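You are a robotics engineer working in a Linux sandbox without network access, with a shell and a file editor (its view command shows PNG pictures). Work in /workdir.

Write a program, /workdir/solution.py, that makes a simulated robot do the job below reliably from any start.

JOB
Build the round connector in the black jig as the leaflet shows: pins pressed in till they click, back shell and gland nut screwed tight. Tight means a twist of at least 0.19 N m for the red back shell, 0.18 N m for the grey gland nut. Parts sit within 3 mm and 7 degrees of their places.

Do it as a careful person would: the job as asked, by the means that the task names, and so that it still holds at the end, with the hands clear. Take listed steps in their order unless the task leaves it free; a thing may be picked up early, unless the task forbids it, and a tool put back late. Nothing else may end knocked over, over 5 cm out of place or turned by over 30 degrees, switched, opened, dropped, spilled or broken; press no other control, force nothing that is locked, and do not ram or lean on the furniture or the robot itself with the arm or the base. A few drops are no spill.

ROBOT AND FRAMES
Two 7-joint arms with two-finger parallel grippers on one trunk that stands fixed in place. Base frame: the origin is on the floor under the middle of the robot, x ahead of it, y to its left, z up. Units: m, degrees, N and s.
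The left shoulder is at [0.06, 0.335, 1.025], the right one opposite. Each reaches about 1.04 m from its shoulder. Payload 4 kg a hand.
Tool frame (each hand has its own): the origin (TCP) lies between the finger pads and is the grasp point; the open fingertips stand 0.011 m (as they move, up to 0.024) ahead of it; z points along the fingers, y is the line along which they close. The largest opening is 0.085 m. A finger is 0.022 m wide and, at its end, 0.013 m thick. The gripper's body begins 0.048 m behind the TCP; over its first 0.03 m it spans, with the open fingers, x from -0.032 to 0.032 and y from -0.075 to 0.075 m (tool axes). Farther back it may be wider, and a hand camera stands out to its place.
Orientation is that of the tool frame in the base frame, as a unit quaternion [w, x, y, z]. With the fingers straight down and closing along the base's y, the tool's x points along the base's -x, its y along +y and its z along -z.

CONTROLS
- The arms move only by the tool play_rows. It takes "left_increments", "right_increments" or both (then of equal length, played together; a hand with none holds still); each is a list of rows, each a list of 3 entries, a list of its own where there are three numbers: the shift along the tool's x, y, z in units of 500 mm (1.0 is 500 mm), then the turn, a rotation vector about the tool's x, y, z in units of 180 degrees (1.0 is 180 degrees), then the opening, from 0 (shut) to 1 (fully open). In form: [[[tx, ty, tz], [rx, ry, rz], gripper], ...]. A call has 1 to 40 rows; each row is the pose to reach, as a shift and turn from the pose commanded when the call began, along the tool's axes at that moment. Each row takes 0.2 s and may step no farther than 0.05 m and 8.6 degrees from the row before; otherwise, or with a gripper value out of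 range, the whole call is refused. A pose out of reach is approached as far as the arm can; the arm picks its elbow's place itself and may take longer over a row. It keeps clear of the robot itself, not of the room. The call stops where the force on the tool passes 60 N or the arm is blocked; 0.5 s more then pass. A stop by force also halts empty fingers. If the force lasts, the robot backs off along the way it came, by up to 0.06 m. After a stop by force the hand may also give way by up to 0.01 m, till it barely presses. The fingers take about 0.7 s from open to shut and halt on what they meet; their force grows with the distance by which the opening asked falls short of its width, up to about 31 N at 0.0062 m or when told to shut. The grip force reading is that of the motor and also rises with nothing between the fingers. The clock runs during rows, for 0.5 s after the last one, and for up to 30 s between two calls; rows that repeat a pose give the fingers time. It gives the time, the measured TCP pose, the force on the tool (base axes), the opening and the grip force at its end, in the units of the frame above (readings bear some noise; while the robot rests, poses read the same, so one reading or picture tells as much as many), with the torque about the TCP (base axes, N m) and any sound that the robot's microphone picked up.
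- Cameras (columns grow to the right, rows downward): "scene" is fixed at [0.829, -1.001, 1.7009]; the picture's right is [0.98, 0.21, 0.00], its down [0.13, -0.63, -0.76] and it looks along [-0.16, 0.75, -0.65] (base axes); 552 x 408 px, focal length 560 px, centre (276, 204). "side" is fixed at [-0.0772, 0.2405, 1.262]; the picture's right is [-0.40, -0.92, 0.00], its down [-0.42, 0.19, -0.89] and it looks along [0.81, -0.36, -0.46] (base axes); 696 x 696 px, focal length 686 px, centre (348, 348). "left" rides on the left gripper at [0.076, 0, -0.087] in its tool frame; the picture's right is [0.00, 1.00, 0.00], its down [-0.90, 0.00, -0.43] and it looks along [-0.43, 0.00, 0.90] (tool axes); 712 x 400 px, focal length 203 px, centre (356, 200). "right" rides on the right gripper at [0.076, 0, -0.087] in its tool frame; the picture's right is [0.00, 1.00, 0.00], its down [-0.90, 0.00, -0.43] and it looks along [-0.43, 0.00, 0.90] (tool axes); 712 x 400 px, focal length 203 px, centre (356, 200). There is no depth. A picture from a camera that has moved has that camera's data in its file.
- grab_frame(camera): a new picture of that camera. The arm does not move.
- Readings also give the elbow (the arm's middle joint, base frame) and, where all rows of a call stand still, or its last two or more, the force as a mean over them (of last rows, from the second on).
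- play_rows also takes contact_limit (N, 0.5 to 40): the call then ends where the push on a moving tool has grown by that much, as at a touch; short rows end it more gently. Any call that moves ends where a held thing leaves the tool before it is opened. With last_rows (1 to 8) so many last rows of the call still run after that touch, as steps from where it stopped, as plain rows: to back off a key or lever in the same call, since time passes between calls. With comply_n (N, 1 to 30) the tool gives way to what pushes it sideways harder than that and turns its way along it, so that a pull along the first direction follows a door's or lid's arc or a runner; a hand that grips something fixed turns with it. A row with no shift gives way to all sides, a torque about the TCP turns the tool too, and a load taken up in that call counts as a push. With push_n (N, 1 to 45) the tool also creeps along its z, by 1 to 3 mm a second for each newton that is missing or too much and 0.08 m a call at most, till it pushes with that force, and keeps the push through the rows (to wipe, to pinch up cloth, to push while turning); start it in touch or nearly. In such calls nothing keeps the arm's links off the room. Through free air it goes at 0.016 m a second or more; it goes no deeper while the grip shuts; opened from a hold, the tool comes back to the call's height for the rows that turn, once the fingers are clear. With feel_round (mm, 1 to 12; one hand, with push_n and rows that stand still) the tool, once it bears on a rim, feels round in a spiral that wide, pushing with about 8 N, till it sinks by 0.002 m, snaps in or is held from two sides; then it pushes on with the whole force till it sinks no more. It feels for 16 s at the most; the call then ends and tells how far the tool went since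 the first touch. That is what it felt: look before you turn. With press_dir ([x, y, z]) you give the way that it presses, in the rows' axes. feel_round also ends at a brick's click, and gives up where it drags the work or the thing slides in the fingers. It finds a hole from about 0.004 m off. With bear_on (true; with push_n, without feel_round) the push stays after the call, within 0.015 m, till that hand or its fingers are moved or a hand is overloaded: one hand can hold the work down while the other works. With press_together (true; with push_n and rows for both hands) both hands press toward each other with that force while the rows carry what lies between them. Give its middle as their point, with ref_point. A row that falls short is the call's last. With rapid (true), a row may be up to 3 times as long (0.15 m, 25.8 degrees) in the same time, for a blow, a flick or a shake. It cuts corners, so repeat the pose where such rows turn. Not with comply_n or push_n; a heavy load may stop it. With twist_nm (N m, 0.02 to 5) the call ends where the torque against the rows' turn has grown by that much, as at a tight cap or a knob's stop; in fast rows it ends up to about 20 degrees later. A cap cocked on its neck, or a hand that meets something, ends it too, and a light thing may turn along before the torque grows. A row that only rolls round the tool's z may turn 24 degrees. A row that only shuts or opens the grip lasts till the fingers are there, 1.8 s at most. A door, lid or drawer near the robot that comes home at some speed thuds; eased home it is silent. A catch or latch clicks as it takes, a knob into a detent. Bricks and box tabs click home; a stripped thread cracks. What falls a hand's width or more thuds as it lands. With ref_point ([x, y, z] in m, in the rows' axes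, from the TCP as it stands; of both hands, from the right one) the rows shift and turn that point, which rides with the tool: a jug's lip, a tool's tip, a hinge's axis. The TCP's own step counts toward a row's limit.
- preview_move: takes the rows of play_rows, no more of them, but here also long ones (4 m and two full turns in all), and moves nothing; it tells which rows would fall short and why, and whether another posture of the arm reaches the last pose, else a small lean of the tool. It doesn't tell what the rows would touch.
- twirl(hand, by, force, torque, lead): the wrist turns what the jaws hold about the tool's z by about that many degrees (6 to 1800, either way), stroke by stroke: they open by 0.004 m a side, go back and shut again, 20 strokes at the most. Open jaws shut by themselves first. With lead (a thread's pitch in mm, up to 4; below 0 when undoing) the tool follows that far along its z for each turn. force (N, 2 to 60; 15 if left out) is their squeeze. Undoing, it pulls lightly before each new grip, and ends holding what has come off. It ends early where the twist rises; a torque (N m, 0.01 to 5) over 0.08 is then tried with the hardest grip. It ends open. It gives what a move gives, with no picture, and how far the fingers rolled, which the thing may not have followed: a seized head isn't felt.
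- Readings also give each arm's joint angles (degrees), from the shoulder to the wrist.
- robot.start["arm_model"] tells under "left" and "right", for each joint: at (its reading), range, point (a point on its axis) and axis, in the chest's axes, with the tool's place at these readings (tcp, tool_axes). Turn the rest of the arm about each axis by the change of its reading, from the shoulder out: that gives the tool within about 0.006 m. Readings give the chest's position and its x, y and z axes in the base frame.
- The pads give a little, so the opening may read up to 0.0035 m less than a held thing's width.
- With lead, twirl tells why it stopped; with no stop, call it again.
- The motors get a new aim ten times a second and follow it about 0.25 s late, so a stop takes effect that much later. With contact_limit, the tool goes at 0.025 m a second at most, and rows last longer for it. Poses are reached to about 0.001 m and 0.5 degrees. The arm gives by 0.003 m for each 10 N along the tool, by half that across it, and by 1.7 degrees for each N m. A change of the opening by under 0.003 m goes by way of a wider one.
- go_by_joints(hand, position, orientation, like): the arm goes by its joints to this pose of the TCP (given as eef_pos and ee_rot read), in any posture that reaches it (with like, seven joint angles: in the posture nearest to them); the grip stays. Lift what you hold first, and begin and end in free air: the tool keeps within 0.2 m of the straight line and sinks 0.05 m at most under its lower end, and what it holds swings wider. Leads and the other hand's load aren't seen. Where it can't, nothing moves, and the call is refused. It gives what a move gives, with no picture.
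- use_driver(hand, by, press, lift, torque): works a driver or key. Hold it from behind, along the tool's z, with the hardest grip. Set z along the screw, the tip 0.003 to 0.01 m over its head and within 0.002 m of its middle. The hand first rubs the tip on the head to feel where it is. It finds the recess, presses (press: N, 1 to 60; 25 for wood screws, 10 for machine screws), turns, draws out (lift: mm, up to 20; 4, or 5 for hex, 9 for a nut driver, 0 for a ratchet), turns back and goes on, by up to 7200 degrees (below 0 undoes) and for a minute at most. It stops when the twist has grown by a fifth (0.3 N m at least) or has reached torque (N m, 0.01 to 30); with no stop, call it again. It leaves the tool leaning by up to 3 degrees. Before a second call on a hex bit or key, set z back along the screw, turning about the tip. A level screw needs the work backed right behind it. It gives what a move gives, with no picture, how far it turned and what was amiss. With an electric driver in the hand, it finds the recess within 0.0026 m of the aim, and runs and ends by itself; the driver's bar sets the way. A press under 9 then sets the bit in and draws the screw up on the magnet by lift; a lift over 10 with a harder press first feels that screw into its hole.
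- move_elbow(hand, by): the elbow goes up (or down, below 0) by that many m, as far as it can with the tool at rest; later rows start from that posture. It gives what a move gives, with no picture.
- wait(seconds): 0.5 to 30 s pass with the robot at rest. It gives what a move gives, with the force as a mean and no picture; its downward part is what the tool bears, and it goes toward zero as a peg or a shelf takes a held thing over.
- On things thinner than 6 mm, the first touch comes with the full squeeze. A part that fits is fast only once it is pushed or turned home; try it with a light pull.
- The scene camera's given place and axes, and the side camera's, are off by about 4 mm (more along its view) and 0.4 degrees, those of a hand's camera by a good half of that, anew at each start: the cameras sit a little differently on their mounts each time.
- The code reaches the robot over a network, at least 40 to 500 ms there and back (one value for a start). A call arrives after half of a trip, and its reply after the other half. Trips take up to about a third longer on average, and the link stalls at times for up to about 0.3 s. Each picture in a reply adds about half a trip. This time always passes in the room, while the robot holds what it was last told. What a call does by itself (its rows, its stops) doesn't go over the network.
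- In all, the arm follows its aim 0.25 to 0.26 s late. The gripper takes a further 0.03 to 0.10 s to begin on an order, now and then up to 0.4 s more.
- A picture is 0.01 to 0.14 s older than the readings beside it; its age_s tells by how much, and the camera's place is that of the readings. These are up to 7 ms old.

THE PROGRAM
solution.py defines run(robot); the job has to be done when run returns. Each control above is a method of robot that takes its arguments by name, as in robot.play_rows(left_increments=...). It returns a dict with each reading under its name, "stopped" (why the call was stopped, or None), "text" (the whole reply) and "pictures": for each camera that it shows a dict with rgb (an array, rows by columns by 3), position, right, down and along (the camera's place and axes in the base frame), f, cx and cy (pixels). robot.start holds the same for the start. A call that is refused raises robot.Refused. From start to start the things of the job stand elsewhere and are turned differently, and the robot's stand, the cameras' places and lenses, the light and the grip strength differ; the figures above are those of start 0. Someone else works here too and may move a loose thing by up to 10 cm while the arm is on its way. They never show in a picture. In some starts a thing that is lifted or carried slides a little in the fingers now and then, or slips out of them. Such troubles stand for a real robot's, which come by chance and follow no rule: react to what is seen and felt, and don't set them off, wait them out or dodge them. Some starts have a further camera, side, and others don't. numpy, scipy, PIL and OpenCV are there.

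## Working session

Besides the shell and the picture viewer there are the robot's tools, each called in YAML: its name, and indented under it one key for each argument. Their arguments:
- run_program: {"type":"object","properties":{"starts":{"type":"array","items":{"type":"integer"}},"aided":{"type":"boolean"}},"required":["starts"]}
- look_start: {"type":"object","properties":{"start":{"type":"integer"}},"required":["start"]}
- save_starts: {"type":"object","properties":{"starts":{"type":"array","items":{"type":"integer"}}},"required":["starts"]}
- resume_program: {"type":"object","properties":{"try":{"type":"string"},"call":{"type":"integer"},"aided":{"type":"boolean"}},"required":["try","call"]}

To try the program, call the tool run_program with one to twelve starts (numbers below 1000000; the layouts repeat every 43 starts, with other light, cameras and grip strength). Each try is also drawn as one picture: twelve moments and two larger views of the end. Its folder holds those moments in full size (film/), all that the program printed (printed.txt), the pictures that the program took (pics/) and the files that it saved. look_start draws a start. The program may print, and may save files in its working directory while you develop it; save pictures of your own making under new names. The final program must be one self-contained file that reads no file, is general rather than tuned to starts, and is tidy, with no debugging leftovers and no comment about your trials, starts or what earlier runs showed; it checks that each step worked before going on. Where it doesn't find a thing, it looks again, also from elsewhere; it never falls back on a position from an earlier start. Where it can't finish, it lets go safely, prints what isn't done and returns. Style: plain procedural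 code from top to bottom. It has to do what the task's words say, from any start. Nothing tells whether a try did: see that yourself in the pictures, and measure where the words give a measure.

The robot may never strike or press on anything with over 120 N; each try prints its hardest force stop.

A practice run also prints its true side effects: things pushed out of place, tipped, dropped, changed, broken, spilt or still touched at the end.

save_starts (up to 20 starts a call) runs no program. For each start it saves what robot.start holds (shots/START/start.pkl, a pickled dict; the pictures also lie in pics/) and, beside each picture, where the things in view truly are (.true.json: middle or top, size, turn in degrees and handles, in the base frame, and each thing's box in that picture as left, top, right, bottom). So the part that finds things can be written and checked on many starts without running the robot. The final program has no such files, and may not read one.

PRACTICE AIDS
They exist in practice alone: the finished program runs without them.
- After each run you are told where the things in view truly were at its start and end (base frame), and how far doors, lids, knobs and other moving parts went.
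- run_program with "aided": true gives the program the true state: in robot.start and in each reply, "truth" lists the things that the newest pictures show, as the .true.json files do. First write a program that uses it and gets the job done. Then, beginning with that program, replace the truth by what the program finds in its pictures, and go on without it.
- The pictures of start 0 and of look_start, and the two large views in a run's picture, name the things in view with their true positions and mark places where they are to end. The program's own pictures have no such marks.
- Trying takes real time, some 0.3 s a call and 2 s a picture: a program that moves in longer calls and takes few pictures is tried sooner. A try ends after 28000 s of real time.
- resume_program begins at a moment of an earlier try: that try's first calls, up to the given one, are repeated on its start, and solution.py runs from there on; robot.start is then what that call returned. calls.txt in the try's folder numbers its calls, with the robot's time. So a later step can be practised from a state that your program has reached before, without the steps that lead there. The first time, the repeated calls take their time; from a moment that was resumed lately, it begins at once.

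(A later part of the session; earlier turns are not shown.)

```bash
cd /workdir; ls; ls src runs; cat src/a_head.py; cat src/c_see.py
```

```text
cal0.py
data.py
exp1.py
lib0.py
meas.py
pics
rect.py
runs
sheet.py
shots
solution.py
src
start0
t.py
tmp
runs:
003_start4
004_start4
005_start4
006_start4
007_start4

src:
a_head.py
c_see.py
"""Build the round connector in the black jig, in the order of the leaflet.

Every part is found in the pictures, measured closely with a hand camera, picked up,
measured again in the hand, set into its place by feel and checked before the next one.
Units are m, degrees and N. A pose is a 4 x 4 matrix; a part's frame has its origin in the
middle of its foot and z up.
"""
import cv2
import numpy as np
from scipy.ndimage import gaussian_filter1d
from scipy.optimize import least_squares
from scipy.spatial.transform import Rotation

HANDS = ("left", "right")
UP = np.array([0.0, 0.0, 1.0])
S = {}  # what the program knows of the robot and the bench


class Trouble(Exception):
    """A step did not work."""


# ---------------------------------------------------------------- poses

def frame(p=(0, 0, 0), R=None):
    T = np.eye(4)
    T[:3, 3] = p
    if R is not None:
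        T[:3, :3] = R
    return T


def turn(axis, angle):
    return Rotation.from_euler(axis, angle, degrees=True).as_matrix()


def upright(p, yaw):
    return frame(p, turn("z", yaw))


def tool_pose(p, yaw, lean=0.0):
    """Fingers down, turned by yaw; lean swings the camera's side of the hand upward."""
    return frame(p, turn("z", yaw) @ np.diag([-1.0, 1.0, -1.0]) @ turn("y", lean))


def shifted(T, d):
    return frame(T[:3, 3] + np.asarray(d, float), T[:3, :3])


def nudged(T, v):
    """T after a shift v[:3] and a turn v[3:] (radians), both in its own axes."""
    return T @ frame(v[:3], Rotation.from_rotvec(v[3:6]).as_matrix())


def carry(T, X):
    return X @ T[:3, :3].T + T[:3, 3]


def heading(T):
    """Yaw of a part or of the tool, read from its y axis."""
    return np.degrees(np.arctan2(-T[0, 1], T[1, 1]))


def slant(T):
    return np.degrees(np.arccos(min(1.0, abs(T[2, 2]))))


def wrap(angle, period=360.0):
    return (angle + period / 2) % period - period / 2


def along(angle):
    return np.array([np.cos(np.radians(angle)), np.sin(np.radians(angle)), 0.0])


def bearing(d):
    return np.degrees(np.arctan2(d[1], d[0]))


def apart(A, B):
    """Level distance between two poses."""
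    return float(np.linalg.norm(A[:2, 3] - B[:2, 3]))


# ---------------------------------------------------------------- the hand

CAMERA_AXES = np.array([[0.0, -0.9027, -0.4303], [1.0, 0.0, 0.0], [0.0, -0.4303, 0.9027]])
CAMERA = frame((0.0757, 0.0, -0.087), Rotation.from_matrix(CAMERA_AXES).as_matrix())
FULL_OPENING = 0.085


def fingertip(width):
    """How far the fingertips stand ahead of the TCP at this opening."""
    return np.sqrt(0.0575 ** 2 - (width / 2 - 0.0055) ** 2) - 0.0331


def box_corners(xs, ys, zs):
    return np.array([(x, y, z) for x in xs for y in ys for z in zs])

# ---------------------------------------------------------------- pictures

def make_view(camera, picture, reading):
    """A picture with its camera's pose; for a hand camera also the tool's pose and opening."""
    axes = np.array([picture["right"], picture["down"], picture["along"]], float).T
    pose = frame(picture["position"], Rotation.from_matrix(axes).as_matrix())
    view = {"camera": camera, "rgb": np.asarray(picture["rgb"], np.float32)[..., :3], "pose": pose,
            "f": picture["f"], "centre": np.array([picture["cx"], picture["cy"]]) - 0.5}
    view["clear"] = np.ones(view["rgb"].shape[:2], np.float32)
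    if camera in HANDS:
        seen = (pose @ np.linalg.inv(CAMERA))[:3, 3] - np.array(reading[camera + "_eef_pos"])
        S["offsets"][camera].append(seen)
        view["pose"] = shifted(pose, -np.median(S["offsets"][camera], axis=0))
        view["tool"] = view["pose"] @ np.linalg.inv(CAMERA)
        mask_hand(view, reading[camera + "_width"])
    return view


def camera_pose(view, mount=None):
    if view["camera"] not in HANDS:
        return view["pose"]
    return nudged(view["pose"], S["mount"][view["camera"]] if mount is None else mount)


def project(view, X, mount=None):
    """Pixels of base points; those behind the camera land far outside."""
    T = camera_pose(view, mount)
    q = (X - T[:3, 3]) @ T[:3, :3]
    return q[..., :2] / np.maximum(q[..., 2:], 1e-4) * view["f"] + view["centre"]


def sample(image, uv):
    uv = np.clip(uv, -9, 2000).astype(np.float32)
    flat = uv.reshape(-1, 1, 2) if uv.ndim != 3 else uv
    out = cv2.remap(image, flat[..., 0], flat[..., 1], cv2.INTER_LINEAR)
    return out.reshape(uv.shape[:-1] + image.shape[2:])


def mask_hand(view, width):
    """Blank the pixels that show the hand itself."""
    tip, y = fingertip(width), width / 2
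    for side in (1, -1):
        for box in (((-0.012, 0.012), (y, y + 0.017), (tip - 0.040, tip + 0.001)),
                    ((-0.020, 0.020), (y, y + 0.036), (tip - 0.058, tip - 0.034)),
                    ((-0.022, 0.022), (0.0, 0.080), (-0.080, -0.046)),
                    ((-0.018, 0.018), (y + 0.02, 0.080), (-0.080, tip - 0.036))):
            corners = box_corners(*box) * (1, side, 1)
            uv = np.round(project(view, carry(view["tool"], corners))).astype(np.int32)
            cv2.fillConvexPoly(view["clear"], cv2.convexHull(uv), 0.0)


# ---------------------------------------------------------------- finding things by colour

def ramp(x, low, high):
    return np.clip((x - low) / (high - low), 0, 1)


def colour_maps(view):
    """How well each pixel fits each colour, judged against the blue of the bench."""
    if "maps" not in view:
        log = np.log(view["rgb"] + 4)
        blue = (log[..., 2] - log[..., 0] > 0.3) & (log[..., 2] - log[..., 1] > 0.08) & (log[..., 2] > 4.3)
        if blue.mean() < 0.005:
            view["clear"] = view["clear"] * 0
            blue[:] = True
        log = log - np.median(log[blue], axis=0)
        g, a, b = log[..., 1], log[..., 0] - log[..., 1], log[..., 2] - log[..., 1]
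        view["maps"] = {
            "bench": ramp(a - b, 0.2, 0.1) * ramp(g, -0.9, -0.6),
            "black": ramp(g, -0.5, -0.8) * ramp(np.abs(a - 0.15), 0.45, 0.3) * ramp(b, -0.6, -0.4),
            "orange": ramp(a, 0.5, 0.7) * ramp(b, -0.35, -0.5),
            "red": ramp(a, 0.5, 0.75) * ramp(b, -0.45, -0.3),
            "yellow": ramp(b, -0.35, -0.6) * ramp(a, 0.05, 0.2) * ramp(a, 0.7, 0.55),
            "green": ramp(a, -0.1, -0.35) * ramp(b, -0.3, -0.5),
            "white": ramp(g, 0.1, 0.25) * ramp(a - b, 0.26, 0.36) * ramp(a - b, 0.75, 0.6),
            "paper": ramp(g, -0.2, 0.05) * ramp(a - b, 0.3, 0.4) * ramp(a - b, 0.75, 0.6),
            "grey": ramp(a - b, 0.12, 0.22) * ramp(a - b, 0.6, 0.45) * ramp(g, -0.8, -0.55),
            "dark": ramp(g, -0.15, -0.5),
        }
    return view["maps"]


def floor_plan(centre, half, cell):
    xs = np.arange(centre[0] - half[0], centre[0] + half[0], cell)
    ys = np.arange(centre[1] - half[1], centre[1] + half[1], cell)
    x, y = np.meshgrid(xs, ys)
    return {"points": np.dstack([x, y, 0 * x]), "cell": cell, "layers": {}}


def layer(plan, views, colour, z, best=False):
    """A colour's map over the level plane at z: the views' mean, or the most that any shows."""
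    key = (colour, z, best)
    if key not in plan["layers"]:
        X = plan["points"] + z * UP
        total, weights, most = 0.0, 0.0, 0.0
        for view in views:
            maps = colour_maps(view)
            uv = project(view, X)
            ray = camera_pose(view)[:3, 3] - X
            clear = sample(view["clear"], uv)
            weight = clear * np.minimum(view["f"] * np.maximum(ray[..., 2], 0) / (ray ** 2).sum(-1), 700)
            value = sample(maps[colour], uv)
            total, weights, most = total + weight * value, weights + weight, np.maximum(most, clear * value)
        plan["layers"][key] = (most if best else total / (weights + 10)).astype(np.float32)
    return plan["layers"][key]


def band(r0, r1):
    r, a = np.meshgrid(np.linspace(r0, r1, 8), np.radians(np.arange(0, 360, 5)))
    return np.column_stack([(r * np.cos(a)).ravel(), (r * np.sin(a)).ravel()])


def strip(xs, ys):
    return np.array([(x, y) for x in xs for y in ys])


# Each entry: colour, height, whether one view is enough, where on the thing, weight.
LOOKS = {
    "jig": [("black", 0.028, False, band(0.010, 0.042), 0.8), ("bench", 0.028, True, band(0.070, 0.076), 0.2)],
    "back": [("red", 0.040, False, band(0.005, 0.027), 0.8), ("bench", 0.040, True, band(0.035, 0.040), 0.2)],
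    "insert": [("orange", 0.022, False, band(0.003, 0.020), 0.8), ("bench", 0.022, True, band(0.027, 0.032), 0.2)],
    "spacer": [("white", 0.012, False, band(0.0, 0.007), 0.5), ("white", 0.012, False, band(0.008, 0.021), 0.4),
               ("bench", 0.012, True, band(0.027, 0.032), 0.6), ("white", 0.012, False, band(0.027, 0.034), -0.5),
               ("bench", 0.010, False, band(0.0, 0.020), -0.3)],
    "ring": [("yellow", 0.009, False, band(0.011, 0.015), 1.0), ("bench", 0.010, True, band(0.020, 0.025), 0.3),
             ("yellow", 0.009, False, band(0.020, 0.026), -0.5)],
    "shell": [("grey", 0.026, False, band(0.024, 0.030), 0.7), ("dark", 0.026, False, band(0.0, 0.016), 0.4),
              ("bench", 0.026, True, band(0.045, 0.049), 0.3), ("grey", 0.026, False, band(0.044, 0.052), -0.4),
              ("bench", 0.026, False, band(0.022, 0.029), -0.4)],
    "nut": [("grey", 0.022, False, band(0.010, 0.018), 0.5), ("dark", 0.026, False, band(0.0, 0.005), 0.3),
            ("bench", 0.022, True, band(0.025, 0.030), 0.4), ("grey", 0.022, False, band(0.026, 0.032), -0.4),
            ("bench", 0.018, False, band(0.0, 0.017), -0.4)],
    "seal": [("black", 0.014, False, band(0.0, 0.009), 0.7), ("bench", 0.014, True, band(0.016, 0.021), 0.4),
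             ("black", 0.014, False, band(0.020, 0.028), -0.7)],
    "earth": [("green", 0.062, False, band(0.0, 0.005), 1.0), ("green", 0.062, False, band(0.011, 0.018), -1.0)],
    "rack": [("bench", 0.040, False, strip(np.linspace(-0.08, 0.08, 40), (-0.015, 0, 0.015)), -0.5),
             ("yellow", 0.060, False, strip((-0.068, -0.034, 0.034, 0.068), (-0.002, 0, 0.002)), 1.0)],
    "leaflet": [("paper", 0.010, False, strip(np.linspace(-0.2, 0.2, 50), (-0.089,)), 0.3),
                ("paper", 0.090, False, strip(np.linspace(-0.2, 0.2, 50), (-0.043,)), 0.2),
                ("paper", 0.170, False, strip(np.linspace(-0.2, 0.2, 50), (0.003,)), 0.2),
                ("bench", 0.0, True, strip(np.linspace(-0.2, 0.2, 50), (-0.105, -0.112)), 0.3),
                ("bench", 0.010, True, strip(np.linspace(-0.2, 0.2, 50), (-0.089,)), -0.3),
                ("bench", 0.010, True, strip((-0.225, -0.217, 0.217, 0.225), (-0.089,)), 0.15),
                ("bench", 0.010, True, strip((-0.203, -0.195, 0.195, 0.203), (-0.089,)), -0.15)],
}


def score_map(plan, views, kind, yaw=0.0):
    score = 0.0
    for colour, height, best, where, weight in LOOKS[kind]:
        cells = np.round(where @ turn("z", yaw)[:2, :2].T / plan["cell"]).astype(int)
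        n = np.abs(cells).max()
        kernel = np.zeros((2 * n + 1, 2 * n + 1), np.float32)
        np.add.at(kernel, (cells[:, 1] + n, cells[:, 0] + n), weight / len(cells))
        image = layer(plan, views, colour, S["bench"] + height, best)
        score = score + cv2.filter2D(image, -1, kernel, borderType=cv2.BORDER_CONSTANT)
    return score


def best_spot(plan, views, kind, allowed, yaws=(0.0,)):
    """The pose on the bench that looks most like this kind of thing, and its score."""
    best = (None, -np.inf)
    for yaw in yaws:
        score = np.where(allowed, score_map(plan, views, kind, yaw), -9)
        cell = np.unravel_index(score.argmax(), score.shape)
        if score[cell] > best[1]:
            best = (upright(plan["points"][cell] + S["bench"] * UP, yaw), float(score[cell]))
    return best


def bench_height(views):
    """The level at which the views agree best on where the blue top is."""
    plan = floor_plan((0.65, -0.1), (0.55, 0.7), 0.006)
    heights, errors = np.arange(0.60, 0.90, 0.005), []
    for z in heights:
        uvs = [project(view, plan["points"] + z * UP) for view in views]
        blue = np.array([sample(colour_maps(v)["bench"], uv) for v, uv in zip(views, uvs)])
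        clear = np.array([sample(v["clear"], uv) for v, uv in zip(views, uvs)])
        mean = (blue * clear).sum(0) / (clear.sum(0) + 1e-6)
        errors.append((clear * (blue - mean) ** 2).sum() / (clear * blue).sum())
    return float(heights[np.argmin(errors)])


def bench_outline(views):
    """Corners of the blue top."""
    plan = floor_plan((0.65, -0.1), (0.7, 0.9), 0.005)
    blue = (layer(plan, views, "bench", S["bench"]) > 0.45).astype(np.uint8)
    count, labels, stats, _ = cv2.connectedComponentsWithStats(cv2.morphologyEx(blue, cv2.MORPH_OPEN, np.ones((5, 5))))
    if count < 2:
        raise Trouble("the bench is not in sight")
    top = plan["points"][labels == 1 + stats[1:, cv2.CC_STAT_AREA].argmax()][:, :2]
    (x, y), size, yaw = cv2.minAreaRect(top.astype(np.float32))
    return upright((x, y, S["bench"]), yaw), np.array(size) / 2


def inside_bench(X):
    """How far these points lie inside the bench's edge."""
    pose, half = S["outline"]
    return (half - np.abs(carry(np.linalg.inv(pose), X)[..., :2])).min(-1)
```

```bash
cd /workdir; cat meas.py; cat cal0.py; cat lib0.py; cat data.py
```

```text
from cal0 import *
from scipy.ndimage import map_coordinates, gaussian_filter1d
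LUM=(.3,.5,.2); RED=(1,0,0); WARM=(.7,0,-.7); GRN=(-.7,.7,0)
def arc(r,z,w,c=(0,0),a0=0,a1=360,signed=1,n=None):
    n=n or 32
    a=np.radians(a0+(np.arange(n)+.5)/n*(a1-a0)); cs,sn=np.cos(a),np.sin(a)
    return np.column_stack([c[0]+r*cs,c[1]+r*sn,z+0*a,-sn,cs,0*a,np.tile(w,(n,1)),signed+0*a])
def line(p,q,z,w,signed=1,n=14):
    p,q=np.array(p,float),np.array(q,float); t=(np.arange(n)+.5)/n; d=(q-p)/np.linalg.norm(q-p)
    return np.column_stack([p+np.outer(t,q-p),z+0*t,np.tile([d[0],d[1],0],(n,1)),np.tile(w,(n,1)),signed+0*t])
neg=lambda w:tuple(-x for x in w)
# weight points to the inside (left of tangent) colour
def world(E,pose):
    R=Rot.from_euler('z',pose[3],degrees=True).as_matrix()
    return (E[:,:3]@R.T+pose[:3])/1000, E[:,3:6]@R.T
def edges(P,m,X,T,E,reach):
    uv=proj(P,m,X); t=proj(P,m,X+T*1e-4)-uv; t/=np.linalg.norm(t,axis=1)[:,None]
    n=np.column_stack([t[:,1],-t[:,0]])
    s=np.arange(-reach-2,reach+2.01,0.25)
    im=P['rgb'].astype(np.float32)
    prof=0
    for o in(-.8,0,.8):
        q=(uv+t*o)[:,None]+n[:,None]*s[None,:,None]
        prof=prof+cv2.remap(im,q[...,0].astype(np.float32),q[...,1].astype(np.float32),cv2.INTER_LINEAR)/3
    d=gaussian_filter1d(prof,2.4,axis=1,order=1)*4
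    g=np.where(E[:,9:10]>0,np.einsum('nsc,nc->ns',d,E[:,6:9]),np.linalg.norm(d,axis=2))
    pk=(g[:,1:-1]>g[:,2:])&(g[:,1:-1]>=g[:,:-2])&(np.abs(s[1:-1])<=reach)
    sc=np.where(pk,g[:,1:-1]*np.exp(-.5*(s[1:-1]/reach)**2),0)
    k=sc.argmax(1)+1; i=np.arange(len(k)); a,b,c=g[i,k-1],g[i,k],g[i,k+1]
    off=s[k]+0.25*0.5*(a-c)/np.minimum(a-2*b+c,-1e-6)
    ok=(sc.max(1)>2)&(uv[:,0]>3)&(uv[:,0]<708)&(uv[:,1]>3)&(uv[:,1]<396)
    ok&=~((uv[:,1]>228)&(np.abs(uv[:,0]-356)>66))
    return uv+n*np.where(ok,off,0)[:,None],n,ok*np.minimum(1,b/8)
def fit(model,dims,pose,pics,m,free_m=False,free_z=False,reaches=(5,3,2,1.5,1.5),name='fit'):
    keys=list(dims); v=np.r_[pose,m*1000,[dims[k] for k in keys]]; v0=v.copy()
    sig=np.r_[50,50,5 if free_z else 1e-4,50,np.full(3,3 if free_m else 1e-4),np.full(3,5 if free_m else 1e-4),np.full(len(keys),2.)]
    for reach in reaches:
        E=model(dict(zip(keys,v[10:]))); X,T=world(E,v[:4])
        obs=[edges(P,v[4:10]/1000,X,T,E,reach) for P in pics]
        def res(x):
            X,_=world(model(dict(zip(keys,x[10:]))),x[:4])
            return np.concatenate([((proj(P,x[4:10]/1000,X)-q)*n).sum(1)*w for P,(q,n,w) in zip(pics,obs)]+[(x-v0)/sig*0.3])
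        s=least_squares(res,v,loss='cauchy',f_scale=max(.3,reach/6),x_scale=np.minimum(sig,1),max_nfev=15); v=s.x
    w=np.concatenate([o[2] for o in obs]); r=s.fun[:len(w)][w>0]
    print(name,'pose',v[:4],'m',v[4:10],'med',np.median(np.abs(r)),'ok',(w>0).mean()); print('  ',{k:round(float(x),2) for k,x in zip(keys,v[10:])})
    E=model(dict(zip(keys,v[10:]))); X,T=world(E,v[:4]); out=[]
    for P in pics:
        uv=proj(P,v[4:10]/1000,X); c=(uv.min(0)+uv.max(0))/2; h=(uv.max(0)-uv.min(0)).max()*0.6; z=200/h
        im=cv2.warpAffine(P['rgb'][:,:,::-1].copy(),np.array([[z,0,200-z*c[0]],[0,z,200-z*c[1]]]),(400,400),flags=cv2.INTER_CUBIC)
        for p in (uv-c)*z+200: cv2.circle(im,(int(p[0]*8),int(p[1]*8)),8,(0,255,0),-1,cv2.LINE_AA,3)
        out.append(im)
    return v,out
def square(h,z,w,gap,signed=1):
    C=[(h,-h),(h,h),(-h,h),(-h,-h)]
    return [line(np.array(C[i])+(np.array(C[(i+1)%4])-C[i])*gap/(2*h),np.array(C[(i+1)%4])-(np.array(C[(i+1)%4])-C[i])*gap/(2*h),z,w,signed) for i in range(4)]
HOLES=[np.array([np.cos(a),np.sin(a)]) for a in np.radians(90+72*np.arange(5))]
def jig(d): return np.vstack(square(d['h'],d['zt'],neg(LUM),7)+[arc(d['rd'],d['zd'],WARM,(-d['d'],-d['d'])),arc(d['rb'],d['zb'],neg(LUM))]+
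   [line((s*d['t'],-s*9),(s*d['t'],s*9),d['ztab'],RED,n=8) for s in(1,-1)])
def shell(d):
    h=d['h'];z=d['zf'];c=d['c']
    return np.vstack([line((h,-h+3),(h,h-3),z,LUM,0),line((h-3,h),(-h+3,h),z,LUM,0),line((-h,h-3),(-h,-c+1),z,LUM,0),line((-h+1,-c-1),(-c-1,-h+1),z,LUM,0,6),line((-c+1,-h),(h-3,-h),z,LUM,0)]+
      [arc(d['rh'],z,neg(LUM),(a*d['ph'],b*d['ph']),n=10) for a,b in((1,1),(1,-1),(-1,1))]+[arc(d['rd'],z,WARM,(-d['d'],-d['d']),n=10),arc(d['ri'],d['zt'],neg(LUM),a0=-55,a1=235),line((-9,-d['fl']),(9,-d['fl']),d['zt'],neg(LUM),n=8),arc(d['ro'],d['zt'],LUM,signed=0)])
def insert(d): return np.vstack([arc(d['r'],d['z'],RED,a0=-55,a1=235),line((-10,-d['fl']),(10,-d['fl']),d['z'],RED,n=8)]+[arc(d['rh'],d['zh'],neg(RED),h*d['p'],n=14) for h in HOLES[1:]]+[arc(d['rg'],d['z'],GRN,HOLES[0]*d['p'],n=14),arc(d['re'],d['zh'],neg(RED),HOLES[0]*d['p'],n=14)])
def spacer(d): return np.vstack([arc(d['r'],d['z'],LUM)]+[arc(d[f'r{i}'],d['z'],neg(LUM),h*d['p'],n=16) for i,h in enumerate(HOLES)])
def tube(w): return lambda d: np.vstack([arc(d['ro'],d['z'],w),arc(d['ri'],d['z'],neg(w) if w!=neg(LUM) else w)])
def back(d): return np.vstack([arc(d['r'],d['zs'],WARM),arc(d['ri'],d['z'],neg(RED)),arc(d['ro'],d['z'],RED)])
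def nut(d): return np.vstack([arc(d['r'],d['zs'],WARM),arc(d['ri'],d['z'],neg(LUM))])
if __name__=='__main__':
    m=np.load('tmp/m0.npy'); O=[]
    v,o=fit(jig,dict(h=45,zt=30,zd=30.4,rd=4.6,d=35,rb=26,zb=25,t=70,ztab=3),[610,-100,740,-44.5],[load(f'jig{k}') for k in (0,1,2,3,7,9,5)],m,True,reaches=(7,5,3,2,1.5,1.5),name='jig'); O+=o[:4]
    m=v[4:10]/1000; np.save('tmp/m1.npy',m)
    L=lambda n,ks=range(4):[load(f'{n}_{k}') for k in ks]
    O+=fit(shell,dict(h=30,zf=26,c=18,rh=2,ph=24,rd=2.2,d=21,ri=23,zt=38,fl=20,ro=25),[700.5,-60.5,740,9],L('flanged_shell'),m,name='shell')[1]
    O+=fit(insert,dict(r=22.5,z=26,fl=19.5,rh=3.7,zh=25.5,p=14.5,rg=7.2,re=4.7),[459,-75,740,151],L('orange_insert'),m,name='insert')[1][:2]
    O+=fit(spacer,dict(r=22.5,z=12,p=14.5,r0=6.3,r1=6.3,r2=6.3,r3=6.3,r4=6.3),[517,-167,740,125],L('white_spacer'),m,name='spacer')[1][1:3]
    O+=fit(tube(WARM),dict(ro=15,ri=11.5,z=12),[612,-212,740,0],L('yellow_ring'),m,name='ring')[1][1:3]
    O+=fit(back,dict(r=29,zs=50,ri=11.5,ro=15,z=76),[774,-322,740,0],L('red_shell'),m,name='back')[1][1:3]
    O+=fit(nut,dict(r=20,zs=18,ri=8,z=26),[786,-143,740,0],L('grey_nut'),m,name='nut')[1][1:3]
    O+=fit(tube(GRN),dict(ro=5.5,ri=2.5,z=70),[500,56,740,0],L('green_pin'),m,name='green')[1][1:3]
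    cv2.imwrite('tmp/a.png',np.vstack([np.hstack(O[i:i+5]) for i in range(0,20,5)]))
import pickle,glob,numpy as np,cv2
from scipy.spatial.transform import Rotation as Rot
from scipy.optimize import least_squares
np.set_printoptions(precision=4,suppress=True,linewidth=200)
def load(n,run='006_start4'): return pickle.load(open(f'runs/{run}/{n}.pkl','rb'))['pic']
def cam(P,m):
    C=np.array([P['right'],P['down'],P['along']]).T
    return P['position']+C@m[:3], C@Rot.from_rotvec(m[3:6]).as_matrix()
def proj(P,m,X,f=None):
    o,C=cam(P,m); q=(np.atleast_2d(X)-o)@C
    return q[:,:2]/q[:,2:]*(f or P['f'])+[P['cx']-.5,P['cy']-.5]
def rect(P,m,c,z,half,res=0.0001,yaw=0):
    g=np.arange(-half,half,res); a,b=np.meshgrid(g,-g); cs,sn=np.cos(np.radians(yaw)),np.sin(np.radians(yaw))
    X=np.stack([c[0]+a*cs-b*sn,c[1]+a*sn+b*cs,a*0+z],-1).reshape(-1,3)
    uv=proj(P,m,X).reshape(len(g),len(g),2).astype(np.float32)
    return cv2.remap(P['rgb'],uv[...,0],uv[...,1],cv2.INTER_CUBIC)[:,:,::-1].copy()
if __name__=='__main__':
    obs=[]
    for k in range(10):
        P=load(f'jig{k}'); im=P['rgb'].astype(float)
        y=(im[...,0]+im[...,1])/2-im[...,2]
        n,lab,st,ce=cv2.connectedComponentsWithStats((y>50).astype(np.uint8))
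        g=proj(P,np.zeros(6),[0.566,-0.1,0.768])[0]
        i=1+np.argmin(np.linalg.norm(ce[1:]-g,axis=1)+1000*(st[1:,4]<10))
        M=cv2.dilate((lab==i).astype(np.uint8),np.ones((5,5)))*np.clip((im[...,0]-80)/70,0,1)
        yy,xx=np.mgrid[:400,:712]; c=np.array([(M*xx).sum(),(M*yy).sum()])/M.sum()
        print(k,g,c,st[i]); 
        if np.linalg.norm(c-g)<20 and st[i,1]>0: obs.append((P,c))
    def res(v): return np.concatenate([proj(P,v[3:],v[:3])[0]-c for P,c in obs]+[v[3:6]/0.003*0.1,v[6:]/0.005*0.1])
    s=least_squares(res,np.r_[0.566,-0.1,0.768,np.zeros(6)],x_scale=0.001,loss='soft_l1',f_scale=0.3); print(s.x,s.fun)
    np.save('tmp/m0.npy',s.x[3:])
import numpy as np, cv2, pickle, time
from scipy.spatial.transform import Rotation as Rot
S={}
def pose(hand):
    r=S['last']; w,x,y,z=r[hand+'_ee_rot']
    return np.array(r[hand+'_eef_pos'],float), Rot.from_quat([x,y,z,w]).as_matrix()
def call(name,**kw):
    r=getattr(S['robot'],name)(**kw)
    if 'left_eef_pos' in r: S['last']=r
    if r.get('stopped'): print('STOP',name,r['stopped'])
    return r
def down(yaw):
    return Rot.from_euler('z',yaw,degrees=True).as_matrix()@np.diag([-1.,1,-1])
def move(hand,p,R=None,g=None,step=0.045,ang=8.0,**kw):
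    for it in range(4):
        p0,R0=pose(hand)
        if R is None: R=R0
        if g is None: g=S['g'][hand]
        S['g'][hand]=g
        d=R0.T@(np.array(p)-p0); rv=Rot.from_matrix(R0.T@R).as_rotvec(degrees=True)
        n=int(max(1,np.ceil(np.linalg.norm(d)/step),np.ceil(np.linalg.norm(rv)/ang)))
        rows=[[list(d*k/n/0.5),list(rv*k/n/180),g] for k in range(1,min(n,40)+1)]
        r=call('play_rows',**{hand+'_increments':rows},**kw)
        if n<=40 or r['stopped']: break
    return r
def snap(cam,name):
    r=call('grab_frame',camera=cam)
    P=r['pictures'][cam]
    pickle.dump({'pic':P,'r':{k:v for k,v in S['last'].items() if k!='pictures'},'truth':r.get('truth')},open(name+'.pkl','wb'))
    cv2.imwrite(name+'.png',P['rgb'][:,:,::-1])
    return P
CAM=np.array([0.076,0,-0.087]); 
CR=np.array([[0,1,0],[-0.902,0,-0.4317],[-0.4317,0,0.902]]).T
def campose(pos,along,downv):
    along=np.array(along,float); along/=np.linalg.norm(along)
    dn=np.array(downv,float); dn-=along*(dn@along); dn/=np.linalg.norm(dn)
    C=np.array([np.cross(dn,along),dn,along]).T
    R=C@CR.T
    u,s,v=np.linalg.svd(R); R=u@v
    return np.array(pos)-R@CAM,R
def init(robot):
    S['robot']=robot; S['last']=robot.start; S['g']={'left':1.0,'right':1.0}
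def settle(hand,p,R):
    move(hand,p,R)
    move(hand,p,R)
    return call('wait',seconds=1.0)
def tilted(yaw,t):
    return down(yaw)@Rot.from_euler('y',t,degrees=True).as_matrix()
import pickle,glob,json,numpy as np,cv2
np.set_printoptions(precision=3,suppress=True,linewidth=200)
SHORT={'flanged shell':'shell','orange insert':'insert','white pin spacer':'spacer','black rubber seal':'seal','yellow clamp ring':'ring','green earth pin':'green','brass pin':'brass','red back shell':'back','grey gland nut':'nut','pin rack':'rack','leaflet':'leaflet'}
def start(i): return pickle.load(open(f'/workdir/shots/{i}/start.pkl','rb'))
def truth(i):
    T={}
    for f in glob.glob(f'/workdir/shots/{i}/pics/*.true.json'):
        for t in json.load(open(f))['things']:
            if t['name'] in SHORT: T[SHORT[t['name']]]=t
    return T
```

View /workdir/start0/pics/000_side.png

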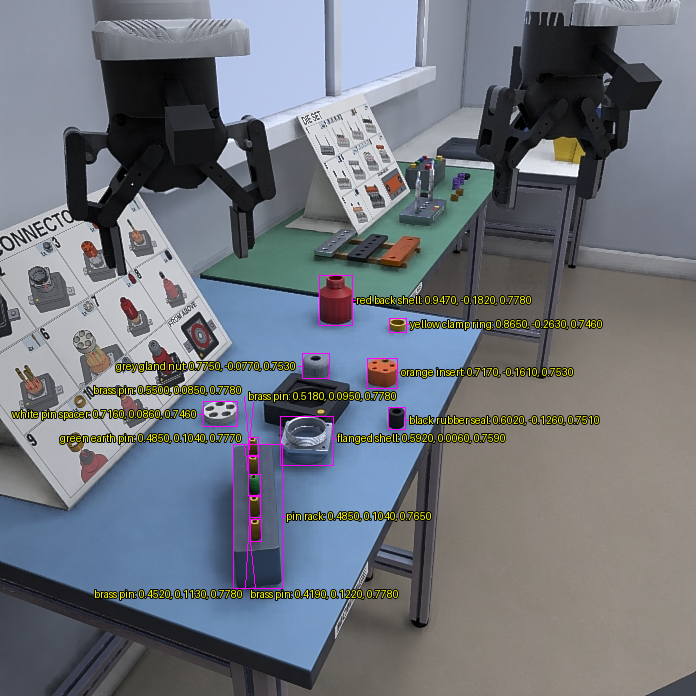

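```bash
cd /workdir; cat t.py; cat exp1.py; ls tmp; cat runs/006_start4/printed.txt | head -60
```

```text
from data import *
exec(open('src/a_head.py').read())
res=pickle.load(open('tmp/layouts.pkl','rb'))
SH={'L':np.array([.06,.335,1.025]),'R':np.array([.06,-.335,1.025])}
def dist(p,z): return [np.linalg.norm(np.r_[p[:2],z+0.3095]-SH[h]) for h in 'LR']
for i,r in res.items():
    J=r['jig'][:3,3]; lo=dist(J,.80); hi=dist(J,0.92)
    L=np.linalg.inv(r['leaflet']); v=carry(L,J)
    pins=[carry(r['rack'],np.array([s,0,0])) for s in(-.068,.068)]
    pd=np.max([dist(p,.88) for p in pins],axis=0)
    s=f"{i:2d} jig L{lo[0]:.2f}/{hi[0]:.2f} R{lo[1]:.2f}/{hi[1]:.2f} leaf{-v[1]-.096:.2f} pins L{pd[0]:.2f} R{pd[1]:.2f} "
    for k in ['shell','insert','spacer','back','seal','ring','nut']:
        d=dist(r[k][:3,3],.78); ok=[0.27<d[j]<0.72 and hi[j]<0.72 for j in(0,1)]
        if not any(ok): s+=f" {k}({d[0]:.2f},{d[1]:.2f})"
    print(s)
np.set_printoptions(precision=2,suppress=True,linewidth=200)
def err(hand,p,R):
    p0,R0=pose(hand); return np.r_[(p0-p)*1000,Rot.from_matrix(R0@R.T).as_rotvec(degrees=True)]
def rows(hand,p,R,g,hold=0,ease=False,**kw):
    p0,R0=pose(hand)
    d=R0.T@(np.array(p)-p0); rv=Rot.from_matrix(R0.T@R).as_rotvec(degrees=True)
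    n=int(max(1,np.ceil(np.linalg.norm(d)/0.045),np.ceil(np.linalg.norm(rv)/8)))
    ts=list(np.arange(1,n+1)/n)
    if ease: ts=ts[:-1]+[1-0.4/n,1-0.12/n,1]
    ts+=[1]*hold
    return call('play_rows',**{hand+'_increments':[[list(d*t/0.5),list(rv*t/180),g] for t in ts]},**kw)
def run(robot):
    init(robot)
    h='right'
    for p,yaw,hold,ease in [([0.5,-0.3,0.9],-30,0,0),([0.6,-0.1,0.88],-90,2,0),([0.45,-0.25,0.86],-20,0,1),([0.62,-0.12,0.86],-120,2,1)]:
        p=np.array(p);R=down(yaw); t=S['last']['time_s']
        rows(h,p,R,1.0,hold,ease); print('move',hold,ease,round(S['last']['time_s']-t,1),err(h,p,R))
        for k in range(3):
            call('wait',seconds=0.5); print('  wait',err(h,p,R))
        for k in range(2):
            rows(h,p,R,1.0); print('  fix',err(h,p,R))
            call('wait',seconds=0.5); print('  wait',err(h,p,R))
    p=np.array([0.68,-0.31,0.80]); R=down(-135)
    rows(h,p+[0,0,0.06],R,1.0,2); rows(h,p,R,1.0,2)
    for g in (1.0,0.7,0.5,0.3,0.12,0):
        rows(h,p-[0,0,0.028],R,g,4)
        w=S['last']['right_width']
        r=rows(h,p-[0,0,0.055],R,g,0,contact_limit=3)
        print(g,w,r['right_eef_pos'],r['right_contact_force'],r['time_s'])
        r=call('wait',seconds=0.5); print('   ',r['right_eef_pos'],r['right_contact_force'],r['right_width'])
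        rows(h,p-[0,0,0.028],R,g,1); print('   back',err(h,p-[0,0,0.028],R))
        snap('right',f'open{g}')
    snap('side','side');snap('scene','scene')
    print(r['text'])
a.png
b.png
layouts.pkl
m0.npy
m1.npy
s1.png
s2.png
[ 0.693 -0.104  0.82 ] [0.6926, -0.104, 0.8208] [8.2, 66.0, -36.9, 45.3, 34.4, 76.1, 145.8]
[ 7.49047899e-02  4.76050479e-05 -8.72025239e-02] None None [ 0.617  -0.1043  0.9074]
[ 7.49055899e-02  4.72050559e-05 -8.71025279e-02] None None [ 0.617  -0.1043  0.9073]
[ 0.655      -0.16981793  0.82      ] [0.656, -0.1693, 0.8195] [3.9, 56.6, -25.6, 63.0, 23.4, 65.3, 90.9]
[ 0.07538507  0.00061893 -0.08755403] None None [ 0.6192 -0.1033  0.9069]
[ 0.07538507  0.00061893 -0.08755403] None None [ 0.6192 -0.1033  0.9069]
[ 0.579      -0.16981793  0.82      ] [0.5788, -0.1698, 0.8195] [10.4, 45.7, -11.5, 83.0, 10.2, 52.6, 35.1]
[ 0.07637154  0.00041922 -0.08735761] None None [ 0.6177 -0.104   0.9068]
[ 0.55118207 -0.142       0.86      ] [0.5518, -0.1432, 0.8589] [18.2, 39.8, -4.1, 85.4, 3.3, 54.8, 7.1]
[ 7.61815636e-02  9.40618280e-05 -8.74530761e-02] None None [ 0.6174 -0.1048  0.9465]
[ 0.617 -0.104  0.8  ] [0.6167, -0.1048, 0.8015] [20.2, 52.8, -3.4, 69.8, 3.2, 57.3, 5.9]
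[ 0.07639524  0.00023103 -0.08710519] None None [ 0.6827 -0.067   0.8889]
[ 0.617 -0.104  0.8  ] [0.6167, -0.1041, 0.8018] [10.1, 55.7, -25.2, 68.8, 23.8, 60.4, 83.1]
[ 0.07553729  0.00047201 -0.08696962] None None [ 0.5792 -0.0387  0.8889]
[ 0.617 -0.104  0.8  ] [0.6174, -0.1032, 0.8004] [4.7, 59.0, -38.2, 68.8, 36.3, 63.6, 135.1]
[ 0.0748788   0.00017349 -0.08725036] None None [ 0.542  -0.1029  0.8872]
[ 0.637 -0.104  0.82 ] [0.6369, -0.1042, 0.8196] [14.2, 77.7, -34.2, 17.3, 25.2, 106.5, 155.4]
[ 7.52033630e-02 -4.44831848e-05 -8.72407715e-02] None None [ 0.5966 -0.1042  0.9275]
[ 0.707 -0.104  0.83 ] [0.7083, -0.1043, 0.8303] [9.1, 53.9, -27.6, 71.8, 43.2, 46.0, 129.6]
[ 0.0748995   0.00037734 -0.08681948] None None [ 0.6083 -0.1036  0.8864]
[ 0.667 -0.104  0.95 ] [0.667, -0.1032, 0.9496] [10.2, 56.6, -35.7, 39.7, 29.1, 89.7, 148.1]
[ 0.07502328  0.00017497 -0.08705181] None None [ 0.5925 -0.103   1.0371]
taken
orange insert [ 0.44580274 -0.14984539  0.8       ] [0.448, -0.1509, 0.801]
orange insert [ 0.51262311 -0.11999513  0.8       ] [0.5125, -0.1202, 0.8008]
orange insert [ 0.459 -0.075  0.8  ] [0.4582, -0.0739, 0.8008]
orange insert [ 0.43601867 -0.05571637  0.8       ] [0.4362, -0.0558, 0.8005]
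white pin spacer [ 0.50380274 -0.24184539  0.8       ] [0.5034, -0.2426, 0.801]
white pin spacer [ 0.57062311 -0.21199513  0.8       ] [0.5705, -0.2117, 0.8005]
white pin spacer [ 0.517 -0.167  0.8  ] [0.517, -0.1673, 0.8]
white pin spacer [ 0.49401867 -0.14771637  0.8       ] [0.4949, -0.1485, 0.8008]
black rubber seal [ 0.68180274 -0.28284539  0.8       ] [0.6811, -0.2824, 0.7993]
black rubber seal [ 0.74862311 -0.25299513  0.8       ] [0.7492, -0.2533, 0.8006]
black rubber seal [ 0.695 -0.208  0.8  ] [0.695, -0.2082, 0.7992]
black rubber seal [ 0.67201867 -0.18871637  0.8       ] [0.6723, -0.1873, 0.8003]
yellow clamp ring [ 0.59880274 -0.28684539  0.8       ] [0.5989, -0.2861, 0.8001]
yellow clamp ring [ 0.66562311 -0.25699513  0.8       ] [0.6663, -0.2576, 0.8001]
yellow clamp ring [ 0.612 -0.212  0.8  ] [0.6119, -0.2112, 0.8]
yellow clamp ring [ 0.58901867 -0.19271637  0.8       ] [0.5889, -0.1926, 0.7996]
flanged shell [ 0.662      -0.12681793  0.803     ] [0.662, -0.1267, 0.8035]
flanged shell [ 0.63418207 -0.099       0.803     ] [0.6348, -0.0994, 0.804]
flanged shell [ 0.70707107 -0.06807107  0.803     ] [0.7072, -0.0685, 0.8026]
flanged shell [ 0.67171573 -0.03271573  0.803     ] [0.6711, -0.0323, 0.8021]
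grey gland nut [ 0.748      -0.20881793  0.845     ] [0.7481, -0.2089, 0.8456]
grey gland nut [ 0.72018207 -0.181       0.845     ] [0.7196, -0.1803, 0.8447]
grey gland nut [ 0.786 -0.183  0.845] [0.7727, -0.1834, 0.8438]
grey gland nut [ 0.756 -0.143  0.845] [0.7674, -0.1794, 0.8434]
red back shell [ 0.736      -0.38781793  0.841     ] [0.7353, -0.3875, 0.8393]
red back shell [ 0.70818207 -0.36        0.841     ] [0.7074, -0.3587, 0.84]
red back shell [ 0.774 -0.362  0.841] [0.7735, -0.3621, 0.8414]
red back shell [ 0.744 -0.322  0.841] [0.7622, -0.3526, 0.8405]
green earth pin [ 0.48680274 -0.01884539  0.835     ] [0.4862, -0.0187, 0.8346]
green earth pin [0.55362311 0.01100487 0.835     ] [0.5538, 0.0108, 0.8343]
green earth pin [0.5   0.056 0.835] [0.5003, 0.0562, 0.8342]
green earth pin [0.47701867 0.07528363 0.835     ] [0.477, 0.0748, 0.8348]
time_s: 306.6
left_eef_pos: [0.3026, 0.3997, 1.1014]
left_ee_rot: [0.0, 0.0, 1.0, 0.0]
left_contact_force: [0.5, -0.4, -0.7]
left_wrist_torque: [-0.01, 0.02, 0.01]
```

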